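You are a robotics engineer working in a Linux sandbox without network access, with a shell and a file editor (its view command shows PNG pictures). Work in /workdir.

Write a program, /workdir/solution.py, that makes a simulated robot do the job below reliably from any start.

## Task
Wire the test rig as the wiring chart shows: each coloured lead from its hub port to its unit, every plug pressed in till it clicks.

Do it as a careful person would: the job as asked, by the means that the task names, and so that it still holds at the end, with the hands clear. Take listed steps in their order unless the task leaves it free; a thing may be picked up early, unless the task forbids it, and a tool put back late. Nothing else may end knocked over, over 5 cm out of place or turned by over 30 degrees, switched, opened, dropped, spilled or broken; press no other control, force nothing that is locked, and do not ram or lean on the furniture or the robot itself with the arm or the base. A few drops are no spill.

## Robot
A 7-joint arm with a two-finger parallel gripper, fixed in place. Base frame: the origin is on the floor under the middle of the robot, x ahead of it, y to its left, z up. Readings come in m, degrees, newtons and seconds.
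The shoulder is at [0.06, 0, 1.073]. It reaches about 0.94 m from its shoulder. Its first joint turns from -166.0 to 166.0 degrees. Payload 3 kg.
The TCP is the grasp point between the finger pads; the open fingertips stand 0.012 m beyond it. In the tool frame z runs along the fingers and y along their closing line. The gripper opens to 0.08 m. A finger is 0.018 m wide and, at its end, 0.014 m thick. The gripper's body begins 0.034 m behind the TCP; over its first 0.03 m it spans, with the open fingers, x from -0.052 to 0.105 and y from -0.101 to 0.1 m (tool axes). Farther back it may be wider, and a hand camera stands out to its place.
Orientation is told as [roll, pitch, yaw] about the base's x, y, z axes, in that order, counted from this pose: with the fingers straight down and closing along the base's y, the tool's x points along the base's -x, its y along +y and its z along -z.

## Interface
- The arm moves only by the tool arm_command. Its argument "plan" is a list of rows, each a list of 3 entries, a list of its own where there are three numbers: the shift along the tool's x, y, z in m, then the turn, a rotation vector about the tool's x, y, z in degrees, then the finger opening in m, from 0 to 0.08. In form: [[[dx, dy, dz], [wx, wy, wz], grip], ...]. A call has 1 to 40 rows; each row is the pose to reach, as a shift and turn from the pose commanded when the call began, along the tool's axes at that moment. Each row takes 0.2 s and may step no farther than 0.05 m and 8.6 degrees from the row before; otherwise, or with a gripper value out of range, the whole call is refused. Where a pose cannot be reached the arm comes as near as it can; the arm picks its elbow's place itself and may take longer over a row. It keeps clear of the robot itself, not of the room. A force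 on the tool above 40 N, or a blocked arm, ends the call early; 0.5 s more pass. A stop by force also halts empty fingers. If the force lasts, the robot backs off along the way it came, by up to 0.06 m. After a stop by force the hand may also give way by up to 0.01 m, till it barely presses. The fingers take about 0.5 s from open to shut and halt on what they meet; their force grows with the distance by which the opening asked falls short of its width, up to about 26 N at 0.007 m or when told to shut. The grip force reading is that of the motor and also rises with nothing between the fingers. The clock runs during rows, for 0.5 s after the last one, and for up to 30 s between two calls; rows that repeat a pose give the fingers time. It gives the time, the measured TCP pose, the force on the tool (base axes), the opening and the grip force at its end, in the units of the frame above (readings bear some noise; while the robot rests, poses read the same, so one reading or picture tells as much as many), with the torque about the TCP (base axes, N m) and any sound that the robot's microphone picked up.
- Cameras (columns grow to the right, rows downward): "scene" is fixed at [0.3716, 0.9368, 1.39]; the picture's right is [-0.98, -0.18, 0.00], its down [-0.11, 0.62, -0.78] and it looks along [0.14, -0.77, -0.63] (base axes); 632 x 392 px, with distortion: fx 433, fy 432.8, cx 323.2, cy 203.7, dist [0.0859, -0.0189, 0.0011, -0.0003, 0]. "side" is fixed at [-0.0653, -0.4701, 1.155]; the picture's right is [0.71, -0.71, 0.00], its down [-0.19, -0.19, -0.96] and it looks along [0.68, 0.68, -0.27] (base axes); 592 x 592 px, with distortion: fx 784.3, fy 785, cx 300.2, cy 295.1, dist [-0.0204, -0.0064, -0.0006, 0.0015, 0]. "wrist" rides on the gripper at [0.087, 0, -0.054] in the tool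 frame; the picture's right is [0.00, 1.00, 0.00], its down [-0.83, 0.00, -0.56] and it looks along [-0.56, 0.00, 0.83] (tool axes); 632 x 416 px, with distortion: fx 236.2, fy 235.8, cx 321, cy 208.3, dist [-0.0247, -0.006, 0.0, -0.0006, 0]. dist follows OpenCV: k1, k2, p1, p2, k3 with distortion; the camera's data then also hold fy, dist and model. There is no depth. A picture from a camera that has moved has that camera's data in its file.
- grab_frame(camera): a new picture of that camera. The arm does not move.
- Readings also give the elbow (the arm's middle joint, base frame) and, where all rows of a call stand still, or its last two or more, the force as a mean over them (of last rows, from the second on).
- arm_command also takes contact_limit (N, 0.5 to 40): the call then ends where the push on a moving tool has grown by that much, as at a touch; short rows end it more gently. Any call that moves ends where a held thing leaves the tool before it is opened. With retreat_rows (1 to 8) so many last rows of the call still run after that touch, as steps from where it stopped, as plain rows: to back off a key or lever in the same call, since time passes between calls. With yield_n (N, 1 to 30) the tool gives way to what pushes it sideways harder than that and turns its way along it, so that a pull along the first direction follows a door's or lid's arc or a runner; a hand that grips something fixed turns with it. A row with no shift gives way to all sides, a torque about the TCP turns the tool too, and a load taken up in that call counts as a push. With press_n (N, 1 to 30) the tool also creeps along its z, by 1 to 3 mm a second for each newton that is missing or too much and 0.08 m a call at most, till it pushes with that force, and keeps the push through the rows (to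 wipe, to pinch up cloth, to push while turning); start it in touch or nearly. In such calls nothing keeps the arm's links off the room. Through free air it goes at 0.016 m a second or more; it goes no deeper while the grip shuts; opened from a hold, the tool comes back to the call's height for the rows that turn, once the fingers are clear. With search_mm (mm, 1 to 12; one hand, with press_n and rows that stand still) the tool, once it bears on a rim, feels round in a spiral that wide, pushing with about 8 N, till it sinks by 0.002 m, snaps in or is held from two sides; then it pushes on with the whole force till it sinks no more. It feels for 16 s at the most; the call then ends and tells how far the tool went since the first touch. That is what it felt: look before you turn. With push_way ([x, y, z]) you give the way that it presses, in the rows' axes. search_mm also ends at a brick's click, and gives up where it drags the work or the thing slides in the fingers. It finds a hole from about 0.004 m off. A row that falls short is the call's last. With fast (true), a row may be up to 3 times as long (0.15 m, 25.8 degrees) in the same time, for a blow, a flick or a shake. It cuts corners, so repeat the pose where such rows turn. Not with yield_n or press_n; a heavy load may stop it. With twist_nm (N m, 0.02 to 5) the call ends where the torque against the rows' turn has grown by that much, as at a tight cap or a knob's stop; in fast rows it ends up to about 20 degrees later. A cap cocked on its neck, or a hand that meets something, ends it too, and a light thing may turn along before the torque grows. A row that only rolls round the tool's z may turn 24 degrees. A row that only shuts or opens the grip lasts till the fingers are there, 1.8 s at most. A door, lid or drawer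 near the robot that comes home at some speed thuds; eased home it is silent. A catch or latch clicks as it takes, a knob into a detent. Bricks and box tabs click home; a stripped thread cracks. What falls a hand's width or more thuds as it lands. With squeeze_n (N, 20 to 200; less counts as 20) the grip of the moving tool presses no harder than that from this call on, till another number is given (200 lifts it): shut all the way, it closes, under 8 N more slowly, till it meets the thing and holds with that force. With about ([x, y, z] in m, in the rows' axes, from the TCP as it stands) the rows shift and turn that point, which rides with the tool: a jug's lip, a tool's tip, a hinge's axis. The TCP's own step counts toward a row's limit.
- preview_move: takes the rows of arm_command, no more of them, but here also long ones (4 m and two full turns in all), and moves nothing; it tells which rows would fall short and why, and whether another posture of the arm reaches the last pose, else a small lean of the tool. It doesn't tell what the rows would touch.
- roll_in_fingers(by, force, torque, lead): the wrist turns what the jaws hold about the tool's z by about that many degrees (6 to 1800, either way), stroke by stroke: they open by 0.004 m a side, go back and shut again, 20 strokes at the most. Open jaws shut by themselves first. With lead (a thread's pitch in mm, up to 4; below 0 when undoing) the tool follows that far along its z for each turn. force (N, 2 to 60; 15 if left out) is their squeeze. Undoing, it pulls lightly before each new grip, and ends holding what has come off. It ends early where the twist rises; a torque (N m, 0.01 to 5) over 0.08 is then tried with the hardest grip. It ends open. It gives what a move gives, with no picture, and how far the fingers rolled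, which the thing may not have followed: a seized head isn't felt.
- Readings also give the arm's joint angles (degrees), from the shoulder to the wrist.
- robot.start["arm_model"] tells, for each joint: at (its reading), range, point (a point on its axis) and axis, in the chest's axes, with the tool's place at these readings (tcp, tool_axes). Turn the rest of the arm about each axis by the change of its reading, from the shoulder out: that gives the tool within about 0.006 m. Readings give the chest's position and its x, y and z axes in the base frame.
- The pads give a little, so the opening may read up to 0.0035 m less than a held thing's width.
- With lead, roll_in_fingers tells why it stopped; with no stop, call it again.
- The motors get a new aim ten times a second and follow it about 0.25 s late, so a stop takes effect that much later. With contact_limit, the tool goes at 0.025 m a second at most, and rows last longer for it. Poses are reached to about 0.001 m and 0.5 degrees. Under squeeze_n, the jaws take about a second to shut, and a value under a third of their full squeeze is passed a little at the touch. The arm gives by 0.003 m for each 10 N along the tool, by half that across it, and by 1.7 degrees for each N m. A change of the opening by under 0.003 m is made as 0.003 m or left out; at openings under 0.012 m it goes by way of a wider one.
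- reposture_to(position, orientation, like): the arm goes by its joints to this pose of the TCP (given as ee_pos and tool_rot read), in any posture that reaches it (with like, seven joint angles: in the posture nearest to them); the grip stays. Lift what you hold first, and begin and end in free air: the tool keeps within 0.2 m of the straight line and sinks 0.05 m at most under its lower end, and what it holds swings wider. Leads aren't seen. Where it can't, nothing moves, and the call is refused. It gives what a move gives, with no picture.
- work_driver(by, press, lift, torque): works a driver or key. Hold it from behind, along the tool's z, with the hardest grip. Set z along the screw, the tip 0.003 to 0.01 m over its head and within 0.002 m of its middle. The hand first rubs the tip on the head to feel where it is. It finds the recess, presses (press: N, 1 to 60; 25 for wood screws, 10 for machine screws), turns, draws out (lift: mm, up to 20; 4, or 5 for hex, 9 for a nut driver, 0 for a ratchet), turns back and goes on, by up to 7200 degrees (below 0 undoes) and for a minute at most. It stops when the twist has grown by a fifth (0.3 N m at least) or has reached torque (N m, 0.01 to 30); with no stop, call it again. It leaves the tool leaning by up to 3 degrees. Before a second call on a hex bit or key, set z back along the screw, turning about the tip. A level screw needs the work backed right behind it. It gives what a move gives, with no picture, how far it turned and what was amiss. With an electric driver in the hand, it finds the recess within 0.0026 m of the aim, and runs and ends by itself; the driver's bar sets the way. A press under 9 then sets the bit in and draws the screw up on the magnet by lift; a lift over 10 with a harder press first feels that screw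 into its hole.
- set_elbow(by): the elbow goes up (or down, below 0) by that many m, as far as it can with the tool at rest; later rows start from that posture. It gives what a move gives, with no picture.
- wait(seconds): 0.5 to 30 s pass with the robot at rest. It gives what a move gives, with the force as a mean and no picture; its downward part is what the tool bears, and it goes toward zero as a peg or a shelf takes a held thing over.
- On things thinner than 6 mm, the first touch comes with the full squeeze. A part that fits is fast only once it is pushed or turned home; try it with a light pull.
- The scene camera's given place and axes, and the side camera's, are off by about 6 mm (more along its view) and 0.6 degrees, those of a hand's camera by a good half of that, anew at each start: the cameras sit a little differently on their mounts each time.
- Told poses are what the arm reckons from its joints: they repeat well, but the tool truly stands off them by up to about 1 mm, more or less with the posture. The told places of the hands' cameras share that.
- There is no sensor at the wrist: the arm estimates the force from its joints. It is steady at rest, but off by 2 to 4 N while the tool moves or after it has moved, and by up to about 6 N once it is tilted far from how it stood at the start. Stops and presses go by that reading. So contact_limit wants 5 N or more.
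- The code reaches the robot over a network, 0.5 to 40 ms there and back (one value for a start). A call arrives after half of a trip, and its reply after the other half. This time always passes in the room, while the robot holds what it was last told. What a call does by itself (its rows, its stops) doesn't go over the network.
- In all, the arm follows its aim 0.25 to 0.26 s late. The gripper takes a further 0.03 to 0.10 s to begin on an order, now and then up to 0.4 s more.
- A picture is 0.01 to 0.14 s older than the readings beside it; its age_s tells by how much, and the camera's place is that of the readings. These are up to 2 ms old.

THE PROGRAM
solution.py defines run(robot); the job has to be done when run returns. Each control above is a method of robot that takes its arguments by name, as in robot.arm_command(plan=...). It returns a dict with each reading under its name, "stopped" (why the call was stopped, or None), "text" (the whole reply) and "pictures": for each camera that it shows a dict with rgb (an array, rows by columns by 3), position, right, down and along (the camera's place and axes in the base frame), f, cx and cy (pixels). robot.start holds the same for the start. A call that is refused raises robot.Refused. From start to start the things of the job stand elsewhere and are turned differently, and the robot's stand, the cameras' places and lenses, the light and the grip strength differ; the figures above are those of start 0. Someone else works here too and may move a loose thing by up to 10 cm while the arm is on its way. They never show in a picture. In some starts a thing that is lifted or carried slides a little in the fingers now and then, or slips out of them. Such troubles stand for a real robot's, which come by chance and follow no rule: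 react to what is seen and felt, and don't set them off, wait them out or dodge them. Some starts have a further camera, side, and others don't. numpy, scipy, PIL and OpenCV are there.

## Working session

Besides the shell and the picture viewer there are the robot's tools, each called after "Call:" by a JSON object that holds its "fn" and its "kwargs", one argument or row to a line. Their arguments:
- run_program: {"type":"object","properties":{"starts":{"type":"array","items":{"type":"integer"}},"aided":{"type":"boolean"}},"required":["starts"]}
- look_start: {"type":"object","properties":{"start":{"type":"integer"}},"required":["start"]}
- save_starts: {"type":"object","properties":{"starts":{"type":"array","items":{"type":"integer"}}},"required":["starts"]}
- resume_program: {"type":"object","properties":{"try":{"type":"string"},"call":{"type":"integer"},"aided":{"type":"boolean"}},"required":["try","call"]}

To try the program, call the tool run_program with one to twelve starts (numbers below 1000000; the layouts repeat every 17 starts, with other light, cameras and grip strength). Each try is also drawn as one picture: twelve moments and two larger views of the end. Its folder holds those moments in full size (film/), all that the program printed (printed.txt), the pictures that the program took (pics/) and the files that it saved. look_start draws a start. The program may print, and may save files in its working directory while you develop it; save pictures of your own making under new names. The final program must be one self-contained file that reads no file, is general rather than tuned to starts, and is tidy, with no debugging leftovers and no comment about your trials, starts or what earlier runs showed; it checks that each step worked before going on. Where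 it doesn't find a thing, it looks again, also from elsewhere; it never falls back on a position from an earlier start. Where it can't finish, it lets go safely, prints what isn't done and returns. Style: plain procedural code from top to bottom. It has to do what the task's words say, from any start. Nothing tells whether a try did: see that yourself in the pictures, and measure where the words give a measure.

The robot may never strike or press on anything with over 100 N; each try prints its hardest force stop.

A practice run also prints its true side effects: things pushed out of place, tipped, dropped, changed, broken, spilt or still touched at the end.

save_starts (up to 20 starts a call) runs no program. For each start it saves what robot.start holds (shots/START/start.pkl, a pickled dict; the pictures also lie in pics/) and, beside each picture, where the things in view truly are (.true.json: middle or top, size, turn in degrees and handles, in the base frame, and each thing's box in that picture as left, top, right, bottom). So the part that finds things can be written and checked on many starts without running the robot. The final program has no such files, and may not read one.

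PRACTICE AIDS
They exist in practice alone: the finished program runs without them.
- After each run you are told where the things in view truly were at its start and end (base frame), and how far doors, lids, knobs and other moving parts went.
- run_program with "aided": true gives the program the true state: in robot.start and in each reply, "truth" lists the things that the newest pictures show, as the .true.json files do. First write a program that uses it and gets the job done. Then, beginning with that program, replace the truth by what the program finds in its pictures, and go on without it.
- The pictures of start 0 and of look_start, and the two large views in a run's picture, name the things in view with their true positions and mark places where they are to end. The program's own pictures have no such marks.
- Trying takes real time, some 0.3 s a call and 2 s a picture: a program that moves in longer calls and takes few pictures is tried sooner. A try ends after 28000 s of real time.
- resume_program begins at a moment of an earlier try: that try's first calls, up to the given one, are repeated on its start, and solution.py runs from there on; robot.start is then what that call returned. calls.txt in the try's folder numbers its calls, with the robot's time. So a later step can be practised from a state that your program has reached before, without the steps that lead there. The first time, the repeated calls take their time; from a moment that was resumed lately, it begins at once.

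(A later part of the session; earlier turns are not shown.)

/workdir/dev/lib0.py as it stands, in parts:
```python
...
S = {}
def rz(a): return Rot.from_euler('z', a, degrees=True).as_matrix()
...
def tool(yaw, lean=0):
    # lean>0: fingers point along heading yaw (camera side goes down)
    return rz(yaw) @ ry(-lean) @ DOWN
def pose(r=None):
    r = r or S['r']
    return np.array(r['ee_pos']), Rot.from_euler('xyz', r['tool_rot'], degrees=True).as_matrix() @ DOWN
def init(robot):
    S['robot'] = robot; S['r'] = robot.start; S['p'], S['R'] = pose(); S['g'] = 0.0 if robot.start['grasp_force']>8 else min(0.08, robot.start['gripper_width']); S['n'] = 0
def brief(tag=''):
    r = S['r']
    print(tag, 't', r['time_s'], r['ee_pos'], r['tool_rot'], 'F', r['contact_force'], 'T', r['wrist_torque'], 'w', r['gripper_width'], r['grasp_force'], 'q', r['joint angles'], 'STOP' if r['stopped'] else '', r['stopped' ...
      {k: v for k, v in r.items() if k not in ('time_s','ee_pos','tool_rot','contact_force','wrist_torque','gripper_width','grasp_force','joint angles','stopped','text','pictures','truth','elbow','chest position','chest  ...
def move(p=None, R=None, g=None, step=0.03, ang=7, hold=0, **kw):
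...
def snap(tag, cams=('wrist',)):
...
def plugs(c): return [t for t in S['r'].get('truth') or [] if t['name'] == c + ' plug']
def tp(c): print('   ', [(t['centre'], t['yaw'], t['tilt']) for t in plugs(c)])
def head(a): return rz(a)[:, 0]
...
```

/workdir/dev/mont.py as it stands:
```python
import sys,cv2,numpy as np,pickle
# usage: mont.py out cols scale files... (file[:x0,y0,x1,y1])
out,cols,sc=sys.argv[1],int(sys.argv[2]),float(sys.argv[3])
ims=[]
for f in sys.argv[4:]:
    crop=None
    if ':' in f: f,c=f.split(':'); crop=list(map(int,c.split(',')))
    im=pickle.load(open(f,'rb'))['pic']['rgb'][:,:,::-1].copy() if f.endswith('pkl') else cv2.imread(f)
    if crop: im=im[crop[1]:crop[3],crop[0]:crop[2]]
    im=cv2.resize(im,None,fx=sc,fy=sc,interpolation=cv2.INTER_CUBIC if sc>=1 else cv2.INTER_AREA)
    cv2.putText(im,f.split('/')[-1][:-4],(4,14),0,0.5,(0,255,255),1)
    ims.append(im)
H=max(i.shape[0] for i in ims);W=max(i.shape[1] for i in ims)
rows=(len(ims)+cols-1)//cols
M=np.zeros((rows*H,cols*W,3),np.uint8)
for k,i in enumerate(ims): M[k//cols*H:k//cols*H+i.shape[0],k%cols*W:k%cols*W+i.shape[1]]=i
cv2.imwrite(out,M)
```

```bash
cd /workdir; R=$(ls -d runs/* | tail -1); cat $R/printed.txt; python3 dev/mont.py v/a.png 4 0.8 $R/k_{c,d,e,f}_side.pkl $R/k_{e,f,g,h}_scene.pkl $R/k_{b,c,g,h}_wrist.pkl
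```

```text
 t 3.4 [0.4837, 0.1343, 0.8296] [-0.3, 45.0, -89.4] F [-0.1, 1.2, 1.3] T [-0.3, -0.27, -0.3] w 0.0353 0.1 q [20.9, 16.1, -14.8, 142.4, 76.5, 50.7, 29.6]   {}
 t 4.3 [0.4831, 0.1345, 0.7742] [-0.2, 45.0, -89.2] F [0.6, -1.7, 1.8] T [-0.16, -0.28, -0.05] w 0.0353 0.1 q [21.2, 25.9, -14.5, 138.7, 83.3, 51.2, 21.9]   {}
 t 5.4 [0.4829, 0.1344, 0.7692] [-0.2, 44.9, -89.2] F [-0.9, -1.6, 4.0] T [-0.15, -0.23, -0.1] w 0.035 0.0 q [21.0, 26.7, -14.2, 138.4, 83.9, 51.1, 21.3] STOP stopped in row 1: the force on the tool changed by as much as was asked; the commanded pose now lies on the row's line, as far along as the tool got {'stopped in row 1': "the force on the tool changed by as much as was asked; the commanded pose now lies on the row's line, as far along as the tool got"}
    [([0.483, 0.139, 0.76], -179.0, 90), ([0.439, 0.138, 0.76], -179.0, 90)]
 t 6.1 [0.483, 0.1347, 0.7702] [-0.2, 44.9, -89.2] F [0.0, -0.8, 1.4] T [-0.17, -0.23, -0.17] w 0.0353 0.1 q [21.0, 26.5, -14.2, 138.5, 83.8, 51.1, 21.4]   {}
 t 7.7 [0.4829, 0.1347, 0.7699] [-0.2, 44.9, -89.2] F [0.2, -1.0, 0.9] T [-0.1, -0.17, -0.13] w 0.0143 37.5 q [21.0, 26.6, -14.2, 138.4, 83.8, 51.1, 21.4]   {'mean force': [0.16, -0.98, 1.04]}
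    [([0.483, 0.139, 0.761], -179.0, 90), ([0.439, 0.138, 0.76], -179.0, 90)]
tip [0.0138 0.0002 0.027 ]
 t 9.0 [0.4825, 0.1344, 0.8693] [-0.2, 44.9, -89.2] F [-0.1, -0.1, -0.9] T [-0.17, -0.32, -0.13] w 0.0143 37.4 q [22.3, 9.1, -16.6, 144.6, 71.1, 50.9, 35.7]   {}
    [([0.483, 0.138, 0.86], -179.0, 90), ([0.435, 0.138, 0.763], -177.0, 90)]
 t 11.0 [0.4829, 0.1344, 0.9694] [0.2, -0.1, -88.8] F [0.2, 0.0, -1.1] T [0.02, -0.06, -0.04] w 0.0143 36.4 q [23.5, -9.2, -5.9, 145.7, -1.6, 43.3, 107.6]   {}
    [([0.483, 0.131, 0.959], -179.0, 45), ([0.428, 0.14, 0.773], -85.0, 53)]
 t 13.1 [0.4827, 0.1342, 1.0694] [-0.1, -44.7, -89.1] F [1.4, -0.7, -1.4] T [0.15, 0.3, 0.07] w 0.0143 36.3 q [-49.1, -23.5, 76.2, 128.1, -18.6, 76.9, 118.7]   {}
    [([0.483, 0.124, 1.065], -179.0, 1), ([0.473, 0.048, 0.817], -44.0, 3)]
 t 16.1 [0.5509, 0.4273, 1.076] [-0.1, -45.2, -9.5] F [0.5, -0.7, -2.7] T [-0.13, -0.26, 0.21] w 0.0143 36.7 q [-64.2, -27.4, 104.3, 118.1, -21.7, 29.6, 74.4]   {}
    [([0.561, 0.425, 1.071], -100.0, 1), ([0.631, 0.497, 0.828], 42.0, 20)]
 t 18.5 [0.5514, 0.4275, 0.8349] [0.0, -45.2, -9.7] F [1.4, 0.3, -2.5] T [0.0, -0.13, 0.08] w 0.0143 36.8 q [-82.2, -54.2, 125.3, 119.0, -12.3, 7.0, 85.8]   {}
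    [([0.561, 0.425, 0.83], -100.0, 1), ([0.554, 0.22, 0.764], -23.0, 69)]
 t 20.1 [0.5519, 0.4271, 0.8206] [-0.1, -45.1, -9.7] F [1.7, -0.7, -3.1] T [-0.12, -0.12, 0.17] w 0.0143 37.1 q [-83.0, -56.1, 126.3, 118.3, -11.5, 6.2, 86.3] STOP stopped in row 1: the force on the tool changed by as much as was asked; the commanded pose now lies on the row's line, as far along as the tool got {'stopped in row 1': "the force on the tool changed by as much as was asked; the commanded pose now lies on the row's line, as far along as the tool got"}
    [([0.562, 0.425, 0.816], -100.0, 1), ([0.554, 0.22, 0.764], -23.0, 69)]
```

View /workdir/v/a.png

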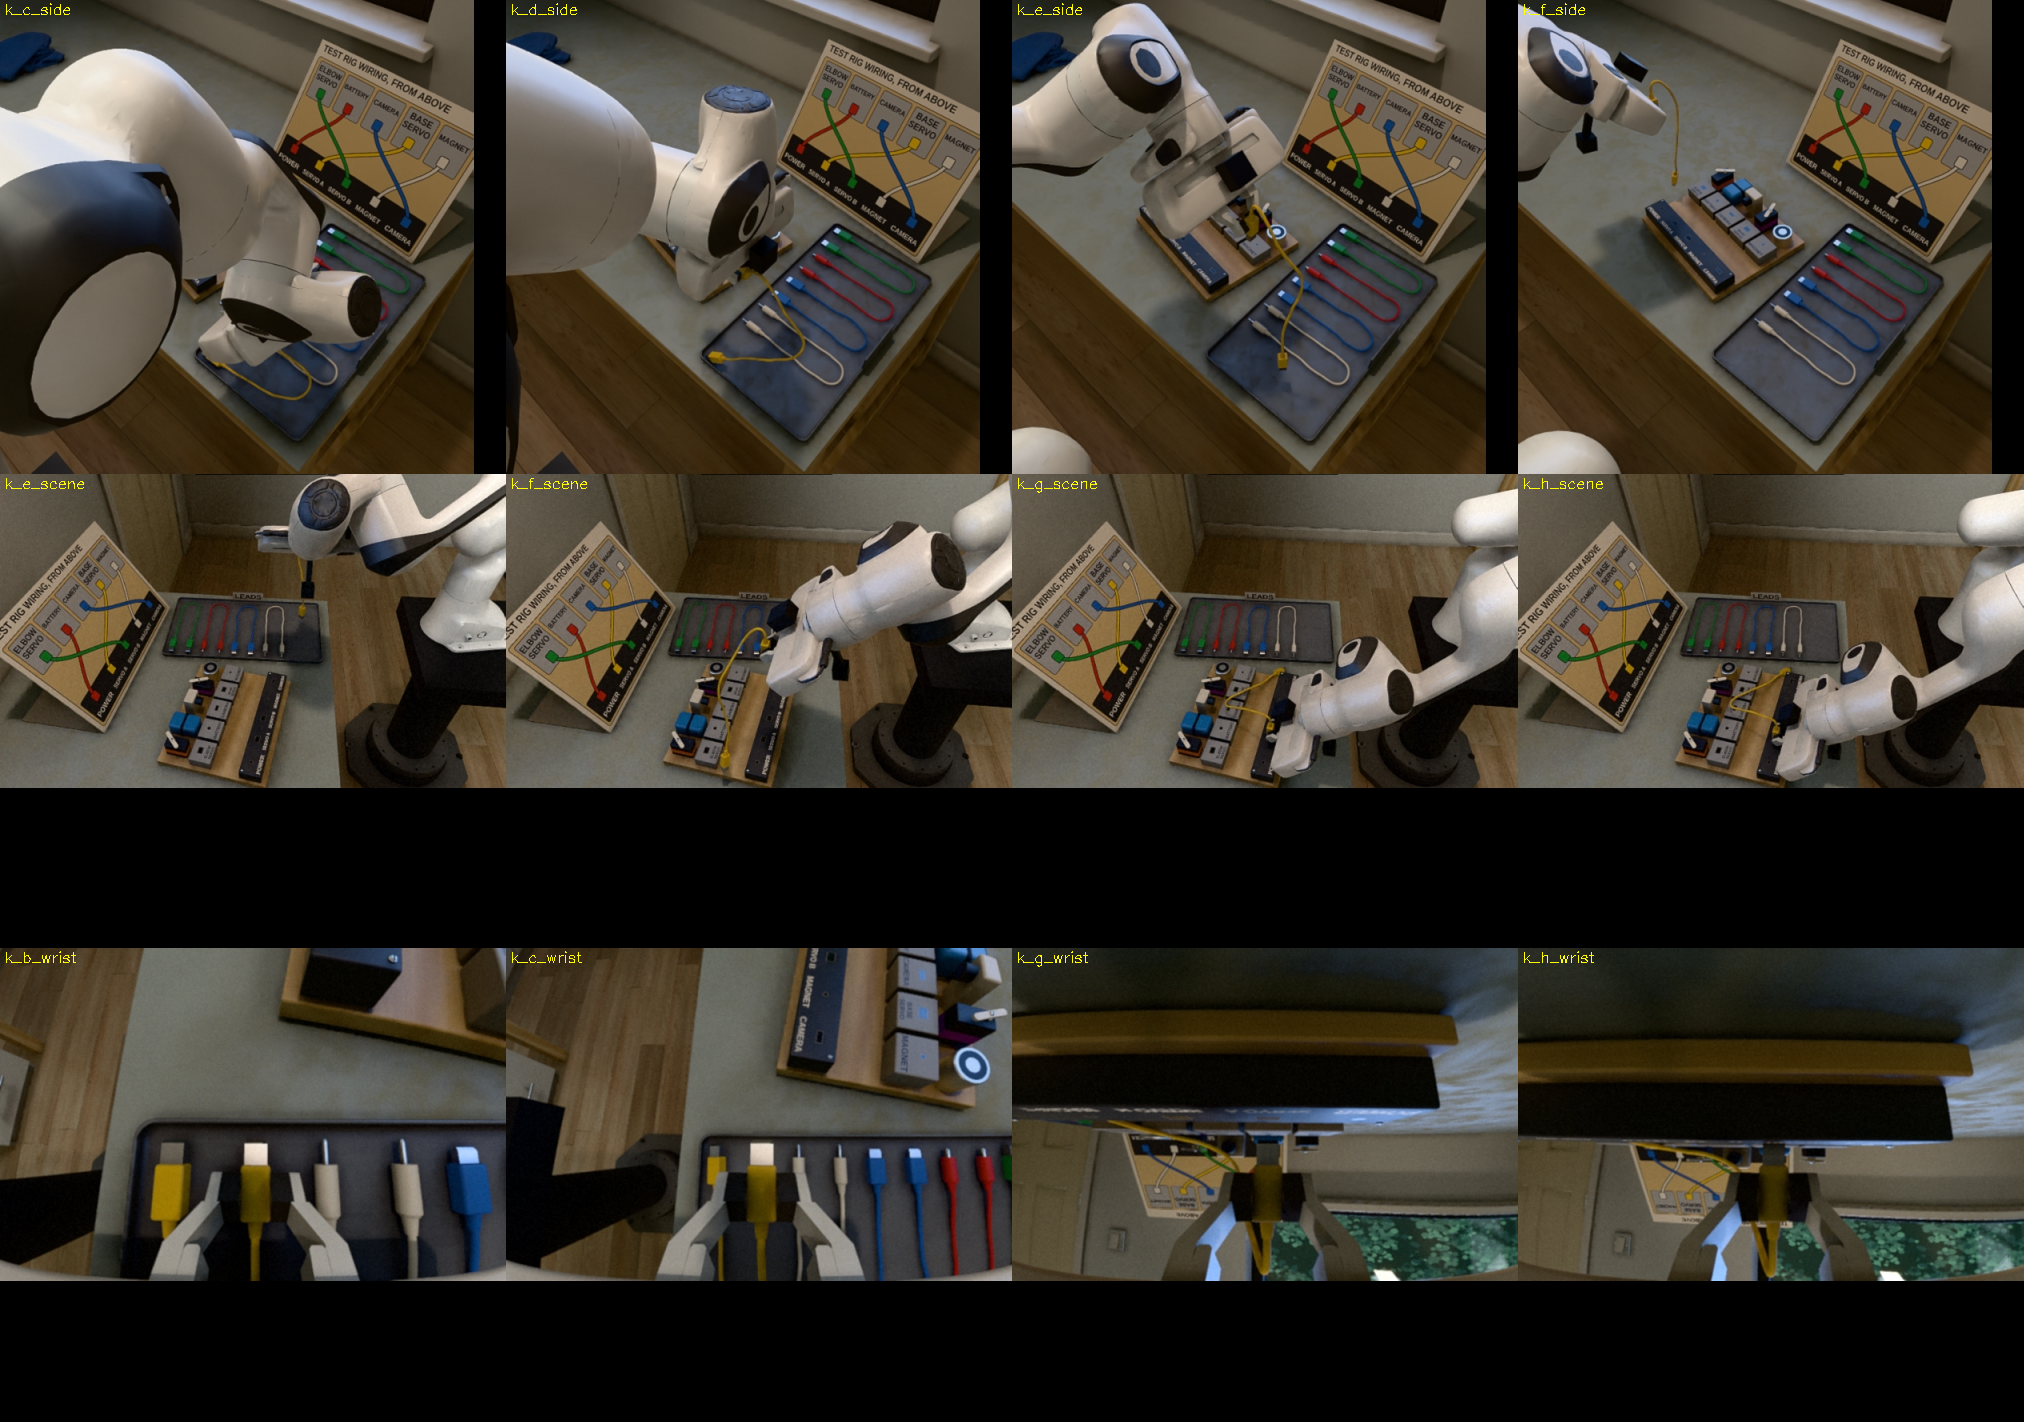

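```bash
cd /workdir; tail -5 runs/004_start12/calls.txt; python3 - <<'EOF'
s=open('dev/lib0.py').read()
s=s.replace("'STOP' if r['stopped'] else '', r['stopped'] or '',","'STOP' if r['stopped'] else '', (r['stopped'] or '')[:70],").replace("for k, v in r.items() if k not in (","for k, v in r.items() if not k.startswith('stopped') and k not in (")
open('dev/lib0.py','w').write(s)
EOF
cat > dev/e3.py <<'EOF'
def run(robot):
    init(robot); brief()
    t=time.time()
    for i in range(9):
        move(S['p']-[0,0,.0015],hold=2); brief(); tp('yellow')
    print(time.time()-t)
    snap('a')
    for i in range(5):
        move(S['p']+[0,0,.003],hold=2); brief(); tp('yellow')
    move(S['p']-[0,0,.014],step=.003,hold=2); brief(); tp('yellow')
    move(S['p']+[0,0,.002],g=.03,hold=2); brief(); tp('yellow')
    move(S['p']-S['R'][:,2]*.08); brief(); tp('yellow'); snap('b',('wrist','side','scene'))
    move([.5,.3,1.1],tool(0,-10)); brief(); tp('yellow'); snap('c',('wrist','side','scene'))
EOF
cat dev/lib0.py dev/e3.py > solution.py
```

```text
26 18.6 s grab_frame
27 20.1 s arm_command
28 20.1 s grab_frame
29 20.1 s grab_frame
30 20.2 s grab_frame
```

Call:
{"fn": "resume_program", "kwargs": {
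  "try": "004_start12",
  "call": 27,
  "aided": true
}}

```text
start 12: the program ran to its end; ended at 43 s after 25 calls; force stops 0; side effects: none; picture: runs/005_start12/film.png
truly, at the start (base frame, m): red lead middle [0.709, 0.041, 0.757]; red plug middle [0.729, 0.142, 0.76], turned -179.0 degrees; red plug middle [0.685, 0.141, 0.76], turned -179.0 degrees; yellow lead middle [0.463, 0.037, 0.757]; yellow plug middle [0.483, 0.139, 0.76], turned -179.0 degrees; yellow plug middle [0.439, 0.138, 0.76], turned -179.0 degrees; green lead middle [0.791, 0.042, 0.757]; green plug middle [0.811, 0.145, 0.76], turned -179.0 degrees; green plug middle [0.767, 0.144, 0.76], turned -179.0 degrees; white lead middle [0.545, 0.038, 0.757]; white plug middle [0.565, 0.141, 0.76], turned -179.0 degrees; white plug middle [0.521, 0.14, 0.76], turned -179.0 degrees; blue lead middle [0.626, 0.04, 0.757]; blue plug middle [0.647, 0.14, 0.759], turned -179.0 degrees; blue plug middle [0.603, 0.139, 0.759], turned -179.0 degrees; test rig middle [0.631, 0.361, 0.785], turned -100.0 degrees
truly, at the end (base frame, m): red lead middle [0.709, 0.041, 0.757]; red plug middle [0.729, 0.142, 0.76], turned -179.0 degrees; red plug middle [0.685, 0.141, 0.76], turned -179.0 degrees; yellow lead middle [0.616, 0.345, 0.813]; yellow plug middle [0.563, 0.425, 0.81], turned -100.0 degrees; yellow plug middle [0.554, 0.22, 0.764], turned -23.0 degrees; green lead middle [0.791, 0.042, 0.757]; green plug middle [0.811, 0.145, 0.76], turned -179.0 degrees; green plug middle [0.767, 0.144, 0.76], turned -179.0 degrees; white lead middle [0.545, 0.038, 0.757]; white plug middle [0.565, 0.141, 0.76], turned -179.0 degrees; white plug middle [0.521, 0.14, 0.76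], turned -179.0 degrees; blue lead middle [0.626, 0.04, 0.757]; blue plug middle [0.647, 0.14, 0.759], turned -179.0 degrees; blue plug middle [0.603, 0.139, 0.759], turned -179.0 degrees; test rig middle [0.631, 0.361, 0.785], turned -99.0 degrees
eard': 'snap'}
    [([0.563, 0.425, 0.805], -100.0, 1), ([0.554, 0.22, 0.764], -23.0, 69)]
22.633224964141846
 t 31.3 [0.5529, 0.4273, 0.8091] [0.0, -45.3, -9.7] F [4.1, -0.5, -1.2] T [-0.08, -0.19, 0.24] w 0.0143 37.1 q [-83.5, -57.9, 126.9, 117.5, -10.8, 5.4, 86.8]   {'mean force': [4.11, -0.45, -1.23]}
    [([0.563, 0.425, 0.805], -100.0, 1), ([0.554, 0.22, 0.764], -23.0, 69)]
 t 32.4 [0.5529, 0.4273, 0.8092] [-0.1, -45.2, -9.5] F [5.1, 0.7, -8.0] T [-0.03, -0.15, 0.24] w 0.0143 36.7 q [-83.6, -57.7, 127.0, 117.5, -10.9, 5.4, 86.6]   {'mean force': [5.15, 0.74, -8.08]}
    [([0.563, 0.425, 0.805], -100.0, 1), ([0.554, 0.22, 0.764], -23.0, 69)]
 t 33.6 [0.5527, 0.427, 0.8116] [-0.2, -45.1, -9.5] F [4.6, 0.8, -10.6] T [-0.13, -0.15, 0.13] w 0.0143 36.6 q [-83.5, -57.3, 126.8, 117.7, -10.9, 5.6, 86.4]   {'mean force': [4.58, 0.8, -10.69]}
    [([0.562, 0.425, 0.807], -100.0, 1), ([0.554, 0.22, 0.764], -23.0, 69)]
 t 34.7 [0.5525, 0.4274, 0.8187] [-0.2, -45.2, -9.6] F [1.8, -2.2, -3.4] T [-0.14, -0.19, 0.16] w 0.0143 36.7 q [-83.0, -56.5, 126.3, 118.1, -11.0, 6.2, 86.1]   {'mean force': [2.42, -1.25, -4.84], 'heard': 'pop'}
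    [([0.562, 0.425, 0.814], -100.0, 1), ([0.554, 0.22, 0.764], -23.0, 69)]
 t 35.8 [0.5522, 0.4276, 0.8213] [0.0, -45.2, -9.7] F [2.0, -0.6, -4.2] T [-0.05, -0.2, 0.14] w 0.0143 36.8 q [-82.9, -56.2, 126.2, 118.2, -11.0, 6.2, 85.9]   {'mean force': [2.07, -0.69, -4.16]}
    [([0.562, 0.425, 0.817], -100.0, 1), ([0.554, 0.22, 0.764], -23.0, 69)]
 t 37.7 [0.5523, 0.4271, 0.8132] [0.2, -45.5, -10.0] F [-0.6, -2.5, 12.3] T [-0.12, -0.27, 0.18] w 0.0143 36.8 q [-83.0, -57.7, 126.5, 117.8, -10.4, 5.5, 86.6]   {'mean force': [-0.71, -2.47, 12.26]}
    [([0.562, 0.425, 0.809], -100.0, 1), ([0.554, 0.22, 0.764], -23.0, 69)]
 t 38.8 [0.5521, 0.4274, 0.809] [0.0, -45.0, -9.4] F [0.8, -0.6, -2.6] T [0.13, -0.06, 0.24] w 0.0302 0.0 q [-83.7, -57.6, 127.1, 117.7, -10.5, 5.1, 86.1]   {'mean force': [0.81, -0.65, -2.47]}
    [([0.563, 0.425, 0.81], -100.0, 1), ([0.554, 0.22, 0.764], -23.0, 69)]
 t 40.0 [0.4965, 0.4363, 0.8657] [0.1, -45.0, -9.4] F [2.7, 0.4, -2.7] T [-0.13, -0.09, -0.1] w 0.0302 0.0 q [-70.5, -49.5, 119.8, 126.1, -10.7, 9.9, 85.9]   {}
    [([0.563, 0.425, 0.81], -100.0, 1), ([0.554, 0.22, 0.764], -23.0, 69)]
 t 42.6 [0.5005, 0.2993, 1.0993] [0.5, 10.0, 0.4] F [0.8, -0.1, 0.6] T [0.14, 0.07, 0.01] w 0.0302 0.0 q [-87.0, -2.3, 118.4, 111.5, 7.8, 76.0, 28.5]   {}
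    [([0.563, 0.425, 0.81], -100.0, 1), ([0.554, 0.22, 0.764], -23.0, 69)]
```

```bash
cd /workdir; R=$(ls -d runs/* | tail -1); head -24 $R/printed.txt | sed 's/ q \[[^]]*\]//'; python3 dev/mont.py v/a.png 3 1 $R/k_{b,c}_{wrist,scene}.pkl $R/k_{b,c}_side.pkl:0,100,592,516
```

```text
 t 20.1 [0.5518, 0.4271, 0.8204] [-0.1, -45.1, -9.7] F [1.7, -0.7, -3.1] T [-0.12, -0.12, 0.17] w 0.0143 36.7 STOP stopped in row 1: the force on the tool changed by as much as was aske {}
 t 21.2 [0.5526, 0.427, 0.8199] [-0.1, -45.3, -9.7] F [3.2, -0.3, -0.8] T [-0.14, -0.26, 0.13] w 0.0143 37.3   {'mean force': [2.96, -0.19, -0.99]}
    [([0.562, 0.425, 0.816], -100.0, 1), ([0.554, 0.22, 0.764], -23.0, 69)]
 t 22.3 [0.5524, 0.4274, 0.8185] [0.1, -45.4, -9.7] F [3.9, 0.3, 1.7] T [-0.06, -0.28, 0.04] w 0.0143 36.9   {'mean force': [3.85, 0.15, 1.55]}
    [([0.562, 0.425, 0.814], -100.0, 1), ([0.554, 0.22, 0.764], -23.0, 69)]
 t 23.4 [0.5525, 0.4274, 0.8177] [0.1, -45.4, -9.8] F [4.1, 0.0, 3.7] T [-0.16, -0.2, 0.06] w 0.0143 36.9   {'mean force': [4.02, -0.02, 3.48]}
    [([0.562, 0.425, 0.813], -100.0, 1), ([0.554, 0.22, 0.764], -23.0, 69)]
 t 24.6 [0.5525, 0.4269, 0.8156] [0.0, -45.4, -9.7] F [3.8, 0.4, 2.1] T [-0.11, -0.22, 0.04] w 0.0143 37.4   {'mean force': [3.93, 0.41, 2.02]}
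    [([0.562, 0.425, 0.811], -100.0, 1), ([0.554, 0.22, 0.764], -23.0, 69)]
 t 25.7 [0.5526, 0.4271, 0.8146] [0.1, -45.5, -9.8] F [3.5, -0.2, 4.8] T [-0.07, -0.25, 0.04] w 0.0143 37.2   {'mean force': [3.47, -0.13, 4.73]}
    [([0.562, 0.425, 0.81], -100.0, 1), ([0.554, 0.22, 0.764], -23.0, 69)]
 t 26.8 [0.5526, 0.4271, 0.8144] [0.1, -45.5, -9.8] F [3.4, -0.4, 5.9] T [-0.06, -0.25, 0.05] w 0.0143 36.4   {'mean force': [3.33, -0.43, 5.9]}
    [([0.562, 0.425, 0.81], -100.0, 1), ([0.554, 0.22, 0.764], -23.0, 69)]
 t 27.9 [0.5525, 0.4272, 0.8135] [0.2, -45.5, -9.9] F [3.4, -1.1, 8.5] T [-0.08, -0.25, 0.09] w 0.0143 36.9   {'mean force': [3.25, -1.08, 8.96]}
    [([0.562, 0.425, 0.809], -100.0, 1), ([0.554, 0.22, 0.764], -23.0, 69)]
 t 29.1 [0.5525, 0.4273, 0.8133] [0.2, -45.6, -9.9] F [3.0, -1.5, 10.5] T [-0.09, -0.26, 0.11] w 0.0143 37.1   {'mean force': [3.07, -1.44, 10.5]}
    [([0.562, 0.425, 0.809], -100.0, 1), ([0.554, 0.22, 0.764], -23.0, 69)]
 t 30.2 [0.5528, 0.4273, 0.8091] [0.1, -45.5, -9.8] F [3.4, -1.3, 5.3] T [-0.09, -0.24, 0.23] w 0.0143 36.9   {'mean force': [3.41, -1.33, 6.63], 'heard': 'snap'}
    [([0.563, 0.425, 0.805], -100.0, 1), ([0.554, 0.22, 0.764], -23.0, 69)]
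22.633224964141846
 t 31.3 [0.5529, 0.4273, 0.8091] [0.0, -45.3, -9.7] F [4.1, -0.5, -1.2] T [-0.08, -0.19, 0.24] w 0.0143 37.1   {'mean force': [4.11, -0.45, -1.23]}
    [([0.563, 0.425, 0.805], -100.0, 1), ([0.554, 0.22, 0.764], -23.0, 69)]
 t 32.4 [0.5529, 0.4273, 0.8092] [-0.1, -45.2, -9.5] F [5.1, 0.7, -8.0] T [-0.03, -0.15, 0.24] w 0.0143 36.7   {'mean force': [5.15, 0.74, -8.08]}
    [([0.563, 0.425, 0.805], -100.0, 1), ([0.554, 0.22, 0.764], -23.0, 69)]
```

View /workdir/v/a.png

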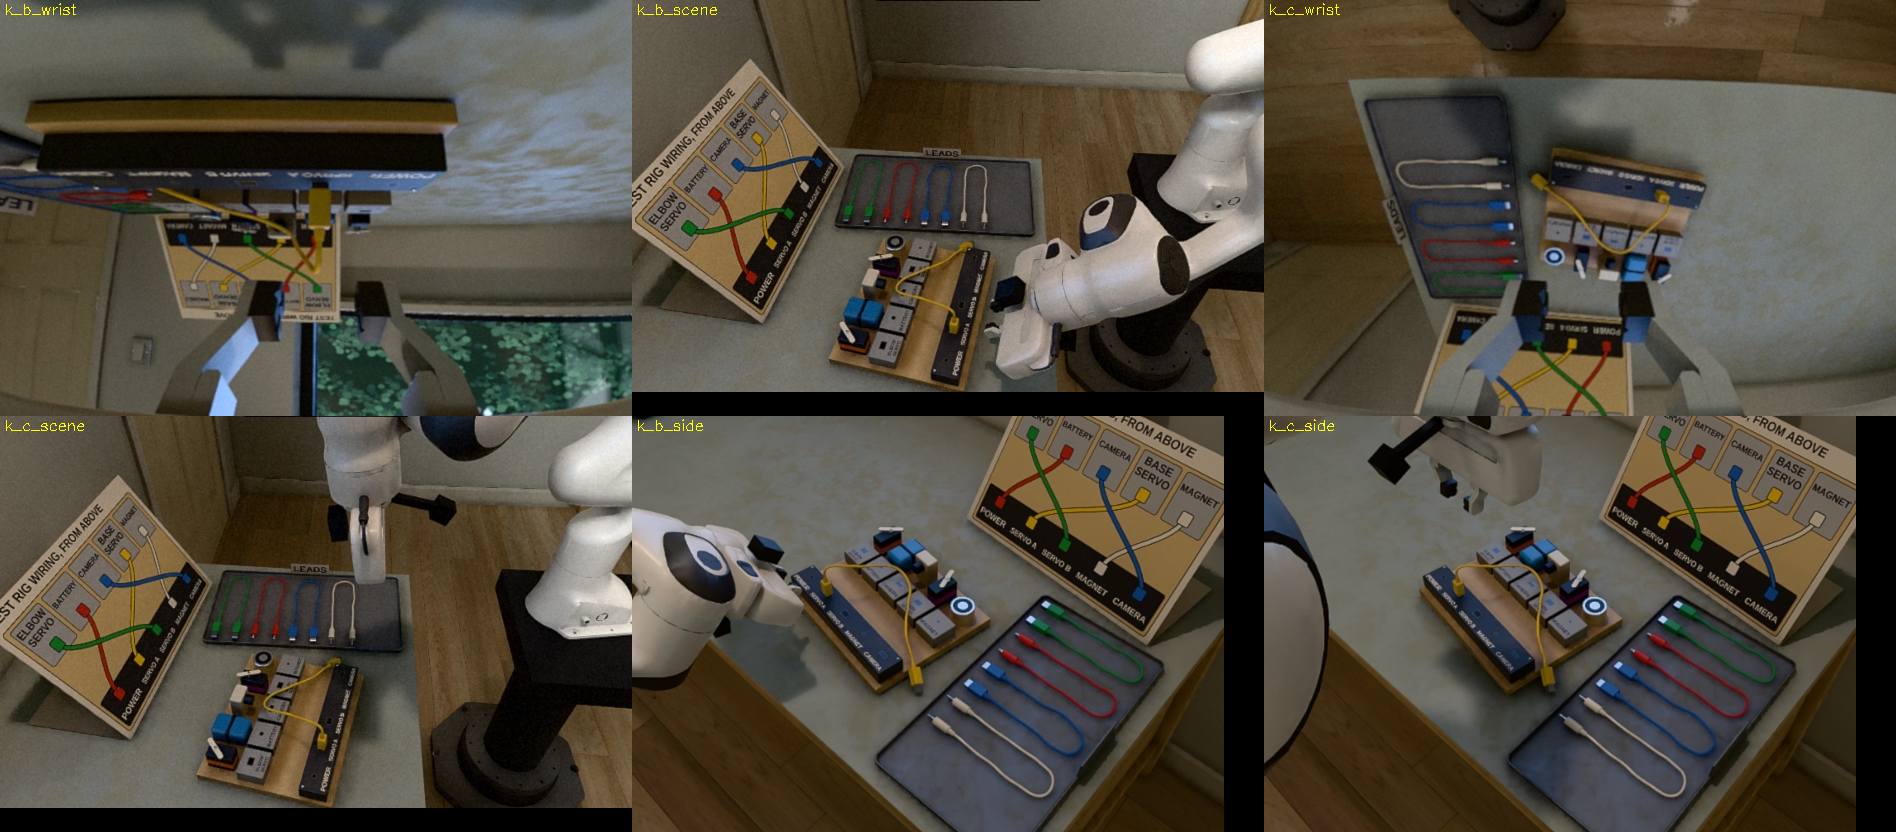

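```bash
cd /workdir; cat >> dev/lib0.py <<'EOF'
def brief(tag=''):
    r = S['r']
    print(tag, 't', r['time_s'], r['ee_pos'], 'F', r.get('mean force', r['contact_force']), 'w', r['gripper_width'], r['grasp_force'], (r['stopped'] or '')[:70], r.get('heard', ''))
def glide(p, R=None, g=None, v=0.15, w=35, **kw):
    p0, R0 = S['p'], S['R']; p = np.array(p, float); R = R0 if R is None else R; g = S['g'] if g is None else g
    d = R0.T @ (p - p0); a = Rot.from_matrix(R0.T @ R).as_rotvec(degrees=True)
    n = int(min(40, max(1, np.ceil(np.linalg.norm(d) / v / .2), np.ceil(np.linalg.norm(a) / w / .2))))
    ks = (1 - np.cos(np.pi * np.arange(1, n + 1) / n)) / 2
    r = S['robot'].arm_command(plan=[[list(map(float, d * k)), list(map(float, a * k)), float(g)] for k in ks], fast=True, **kw)
    S['r'] = r; S['g'] = g
    if r['stopped']: S['p'], S['R'] = pose(); brief('!!')
    else: S['p'], S['R'] = p, R
def true_plugs(c):
    T = S['r']['truth']; L = [t for t in T if t['name'] == c + ' lead']
    out = []
    for t in plugs(c):
        ce = np.array(t['centre']); e = min([np.array(L[0]['corners'][i]) for i in (0, -1)], key=lambda e: np.linalg.norm(e - ce))
        a = ce - e; a /= np.linalg.norm(a); out.append((ce, a, t))
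    return out
def inhand(c):
    p, R = pose()
    ce, a, t = min(true_plugs(c), key=lambda x: np.linalg.norm(x[0] - p))
    at = R.T @ a; ang = np.degrees(np.arctan2(at[0], at[2]))
    cand = np.arange(ang - 8, ang + 8, .25)
    tl = np.degrees(np.arccos(np.abs((R @ np.array([np.sin(np.radians(cand)), 0 * cand, np.cos(np.radians(cand))]))[2])))
    ang = cand[np.argmin(np.abs(tl - t['tilt']) + .05 * np.abs(cand - ang))]
    at = np.array([np.sin(np.radians(ang)), 0, np.cos(np.radians(ang))])
    ct = R.T @ (ce - p)
    return ct, at, ang
EOF
cat > dev/e4.py <<'EOF'
YAW=-9.6
def rig(x,y,z): return np.array([.6318,.3605,.794])+rz(YAW)@[x,y,z]
def run(robot):
    init(robot)
    col='yellow'
    c=np.array([.483,.139,.7605]); a=head(91)
    R=tool(-89,-10)
    g=c-a*.0055; g[2]=0.754+0.014
    glide(g+[0,0,.06],R,0.035); brief()
    glide(g); brief()
    move(g=0); brief(); print(inhand(col))
    glide(g+[0,-.03,.34]); brief(); tp(col)
    glide(rig(-.2,.08,.31),tool(YAW,0)); brief(); tp(col); snap('a',('side','scene'))
    glide(rig(-.2,.08,.22)); brief(); tp(col)
    glide(rig(-.105-.0125,-.052,.02)); brief(); tp(col); snap('b',('side','scene','wrist')); print(inhand(col))
    w=S['r']['gripper_width']
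    move(g=w-.001,hold=1); brief(); print(inhand(col))
    for z in (.012,.008,.004,0,-.004,-.008,-.011):
        move(rig(-.105-.0125,-.052,z),step=.002); brief(); print(inhand(col))
    move(g=0); brief(); print(inhand(col)); snap('c',('wrist',))
    glide(rig(-.12,-.052,.05))
    ct,at,ang=inhand(col); print(ct,at,ang); tip=ct+at*.0245; tip[1]=0
    R=tool(YAW,ang)
    glide(rig(.027,-.052,.02)-R@tip,R); brief(); tp(col); snap('d',('side','scene','wrist'))
    move(rig(.027,-.052,-.006)-R@tip,contact_limit=8); brief(); tp(col); snap('e',('wrist',))
    r=move(press_n=24,push_way=list(map(float,at)),hold=10); brief(); tp(col); print(r['text'])
    move(g=.026); brief()
    glide(S['p']+[0,0,.02]-S['R'][:,2]*.1); brief(); tp(col)
    glide(rig(-.15,-.052,.2),tool(YAW,-20)); tp(col); snap('f',('side','scene','wrist'))
EOF
cat dev/lib0.py dev/e4.py > solution.py
```

```text
(no output)
```

Call:
{"fn": "run_program", "kwargs": {
  "starts": [12],
  "aided": true
}}

```text
start 12: the program ran to its end; ended at 36 s after 36 calls; force stops 1, the hardest at 40 N; side effects: none; picture: runs/006_start12/film.png
truly, at the start (base frame, m): red lead middle [0.709, 0.041, 0.757]; red plug middle [0.729, 0.142, 0.76], turned -179.0 degrees; red plug middle [0.685, 0.141, 0.76], turned -179.0 degrees; yellow lead middle [0.463, 0.037, 0.757]; yellow plug middle [0.483, 0.139, 0.76], turned -179.0 degrees; yellow plug middle [0.439, 0.138, 0.76], turned -179.0 degrees; green lead middle [0.791, 0.042, 0.757]; green plug middle [0.811, 0.145, 0.76], turned -179.0 degrees; green plug middle [0.767, 0.144, 0.76], turned -179.0 degrees; white lead middle [0.545, 0.038, 0.757]; white plug middle [0.565, 0.141, 0.76], turned -179.0 degrees; white plug middle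 [0.521, 0.14, 0.76], turned -179.0 degrees; blue lead middle [0.626, 0.04, 0.757]; blue plug middle [0.647, 0.14, 0.759], turned -179.0 degrees; blue plug middle [0.603, 0.139, 0.759], turned -179.0 degrees; test rig middle [0.631, 0.361, 0.785], turned -100.0 degrees
truly, at the end (base frame, m): red lead middle [0.709, 0.041, 0.757]; red plug middle [0.729, 0.142, 0.76], turned -179.0 degrees; red plug middle [0.685, 0.141, 0.76], turned -179.0 degrees; yellow lead middle [0.614, 0.399, 0.855]; yellow plug middle [0.65, 0.305, 0.81], turned -100.0 degrees; yellow plug middle [0.52, 0.457, 0.768], turned 73.0 degrees; green lead middle [0.791, 0.042, 0.757]; green plug middle [0.811, 0.145, 0.76], turned -179.0 degrees; green plug middle [0.767, 0.144, 0.76], turned -179.0 degrees; white lead middle [0.545, 0.038, 0.757]; white plug middle [0.565, 0.141, 0.76], turned -179.0 degrees; white plug middle [0.521, 0.14, 0.76], turned -179.0 degrees; blue lead middle [0.626, 0.04, 0.757]; blue plug middle [0.647, 0.14, 0.759], turned -179.0 degrees; blue plug middle [0.603, 0.139, 0.759], turned -179.0 degrees; test rig middle [0.631, 0.361, 0.785], turned -100.0 degrees
, 0.7973] F [-0.2, 0.6, 1.9] w 0.0148 6.0  
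(array([ 0.0047, -0.001 ,  0.0063]), array([0.9284, 0.    , 0.3717]), np.float64(68.18112932310486))
 t 20.8 [0.5072, 0.3294, 0.7965] F [-1.7, -0.2, 6.3] w 0.0148 6.2  
(array([ 0.0053, -0.0003,  0.0065]), array([0.9286, 0.    , 0.3711]), np.float64(68.21442042511303))
 t 21.9 [0.5072, 0.3297, 0.7927] F [-1.1, 1.8, 6.5] w 0.0148 6.8  
(array([ 0.0052, -0.0006,  0.0067]), array([0.8512, 0.    , 0.5249]), np.float64(58.341624598029014))
 t 23.1 [0.5066, 0.33, 0.7878] F [-1.7, 2.0, 5.5] w 0.0148 6.9  
(array([ 0.0046, -0.0008,  0.0068]), array([0.7476, 0.    , 0.6641]), np.float64(48.38473789994582))
 t 24.0 [0.5067, 0.3292, 0.7833] F [-2.8, 1.3, 2.4] w 0.0148 6.2  
(array([ 0.0046, -0.001 ,  0.0073]), array([0.6573, 0.    , 0.7536]), np.float64(41.096646263863974))
 t 24.7 [0.5067, 0.3291, 0.7833] F [-1.0, 1.62, 1.63] w 0.0143 37.1  
(array([ 0.0046, -0.0009,  0.0073]), array([0.6573, 0.    , 0.7536]), np.float64(41.096646263863974))
[ 0.0051 -0.0002  0.0071] [0.6584 0.     0.7526] 41.17999903578229
 t 27.8 [0.6483, 0.3051, 0.8469] F [1.4, -0.7, -2.7] w 0.0143 36.7  
    [([0.649, 0.304, 0.838], -100.0, 0), ([0.52, 0.46, 0.77], 61.0, 52)]
 t 29.5 [0.6493, 0.3054, 0.8229] F [2.7, 0.6, 1.9] w 0.0143 37.1  
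    [([0.65, 0.305, 0.814], -100.0, 0), ([0.52, 0.46, 0.77], 61.0, 52)]
 t 30.9 [0.6488, 0.3059, 0.819] F [2.48, -0.17, 9.0] w 0.0143 36.8 stopped in row 4: the force on the tool passed its limit at 40 N (the  
    [([0.65, 0.305, 0.81], -100.0, 1), ([0.52, 0.459, 0.769], 66.0, 51)]
time_s: 30.9
ee_pos: [0.6488, 0.3059, 0.819]
tool_rot: [0.6, -40.3, -10.1]
contact_force: [-2.5, -1.8, 2.6]
mean force: [2.48, -0.17, 9.0]
wrist_torque: [-0.04, 0.06, 0.1]
gripper_width: 0.0143
grasp_force: 36.8
joint angles: [68.8, 47.9, -45.2, 115.6, -41.3, -1.9, 94.2]
elbow: [0.214, 0.2341, 1.2421]
joints allow a turn about the tool's z of: [120.0, -330.0]
chest position: [-0.0003, -0.0001, 1.073]
chest axes: [[1.0, 0.0, 0.0002], [0.0, 1.0, 0.0001], [-0.0002, -0.0001, 1.0]]
stops so far: 1, the hardest at 40 N
stopped in row 4: the force on the tool passed its limit at 40 N (the readings are from after the stop); the commanded pose is now the measured one
 t 32.2 [0.6487, 0.3059, 0.819] F [1.14, -0.19, -2.2] w 0.0263 0.1  
 t 33.5 [0.5852, 0.3156, 0.9137] F [1.5, -0.6, -3.1] w 0.0263 0.0  
    [([0.65, 0.305, 0.81], -100.0, 2), ([0.52, 0.457, 0.768], 73.0, 50)]
    [([0.65, 0.305, 0.81], -100.0, 2), ([0.52, 0.457, 0.768], 73.0, 50)]
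```

```bash
cd /workdir; R=$(ls -d runs/* | tail -1); head -22 $R/printed.txt ; python3 dev/mont.py v/a.png 3 1 $R/k_{b,d,f}_scene.pkl $R/k_{c,e,f}_wrist.pkl
```

```text
 t 3.1 [0.4829, 0.1339, 0.8278] F [-0.1, 1.6, 1.3] w 0.0353 0.1  
 t 4.3 [0.4831, 0.1337, 0.7679] F [1.0, -0.6, 1.7] w 0.0353 0.2  
 t 5.2 [0.4831, 0.1337, 0.7679] F [0.73, -0.64, 1.76] w 0.0143 36.9  
(array([0.0038, 0.    , 0.0087]), array([0.9848, 0.    , 0.1736]), np.float64(80.00190586114417))
 t 8.1 [0.4827, 0.1033, 1.1083] F [0.6, -0.8, -1.1] w 0.0143 37.0  
    [([0.483, 0.108, 1.101], -179.0, 90), ([0.505, -0.036, 0.806], -4.0, 11)]
 t 11.2 [0.4475, 0.4729, 1.104] F [0.1, -1.7, -0.3] w 0.014 36.8  
    [([0.444, 0.473, 1.096], -100.0, 84), ([0.524, 0.54, 0.796], 76.0, 16)]
 t 12.6 [0.4479, 0.4731, 1.0131] F [-0.1, 0.2, 1.6] w 0.014 37.5  
    [([0.444, 0.473, 1.005], -100.0, 84), ([0.528, 0.49, 0.772], 16.0, 36)]
 t 14.9 [0.5069, 0.3287, 0.8139] F [-0.5, 1.4, 1.7] w 0.014 37.1  
    [([0.503, 0.329, 0.805], -100.0, 84), ([0.529, 0.49, 0.772], -130.0, 54)]
(array([ 0.0039, -0.0004,  0.0089]), array([0.9951, 0.    , 0.0992]), np.float64(84.30802352495346))
 t 15.9 [0.5068, 0.3288, 0.8139] F [-0.51, 1.43, 1.61] w 0.0148 6.3  
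(array([ 0.0038, -0.0004,  0.0089]), array([0.9949, 0.    , 0.1009]), np.float64(84.20802352495345))
 t 17.5 [0.5074, 0.3288, 0.8063] F [-0.5, 1.5, 2.5] w 0.0148 6.1  
(array([ 0.0044, -0.0005,  0.0083]), array([0.9947, 0.    , 0.103 ]), np.float64(84.08852558183129))
 t 18.6 [0.5072, 0.3292, 0.8037] F [-2.2, 1.7, 5.7] w 0.0151 7.2  
(array([ 0.0041, -0.0009,  0.0077]), array([0.9791, 0.    , 0.2035]), np.float64(78.25609802803463))
 t 19.7 [0.5068, 0.3292, 0.7973] F [-0.2, 0.6, 1.9] w 0.0148 6.0  
(array([ 0.0047, -0.001 ,  0.0063]), array([0.9284, 0.    , 0.3717]), np.float64(68.18112932310486))
 t 20.8 [0.5072, 0.3294, 0.7965] F [-1.7, -0.2, 6.3] w 0.0148 6.2  
```

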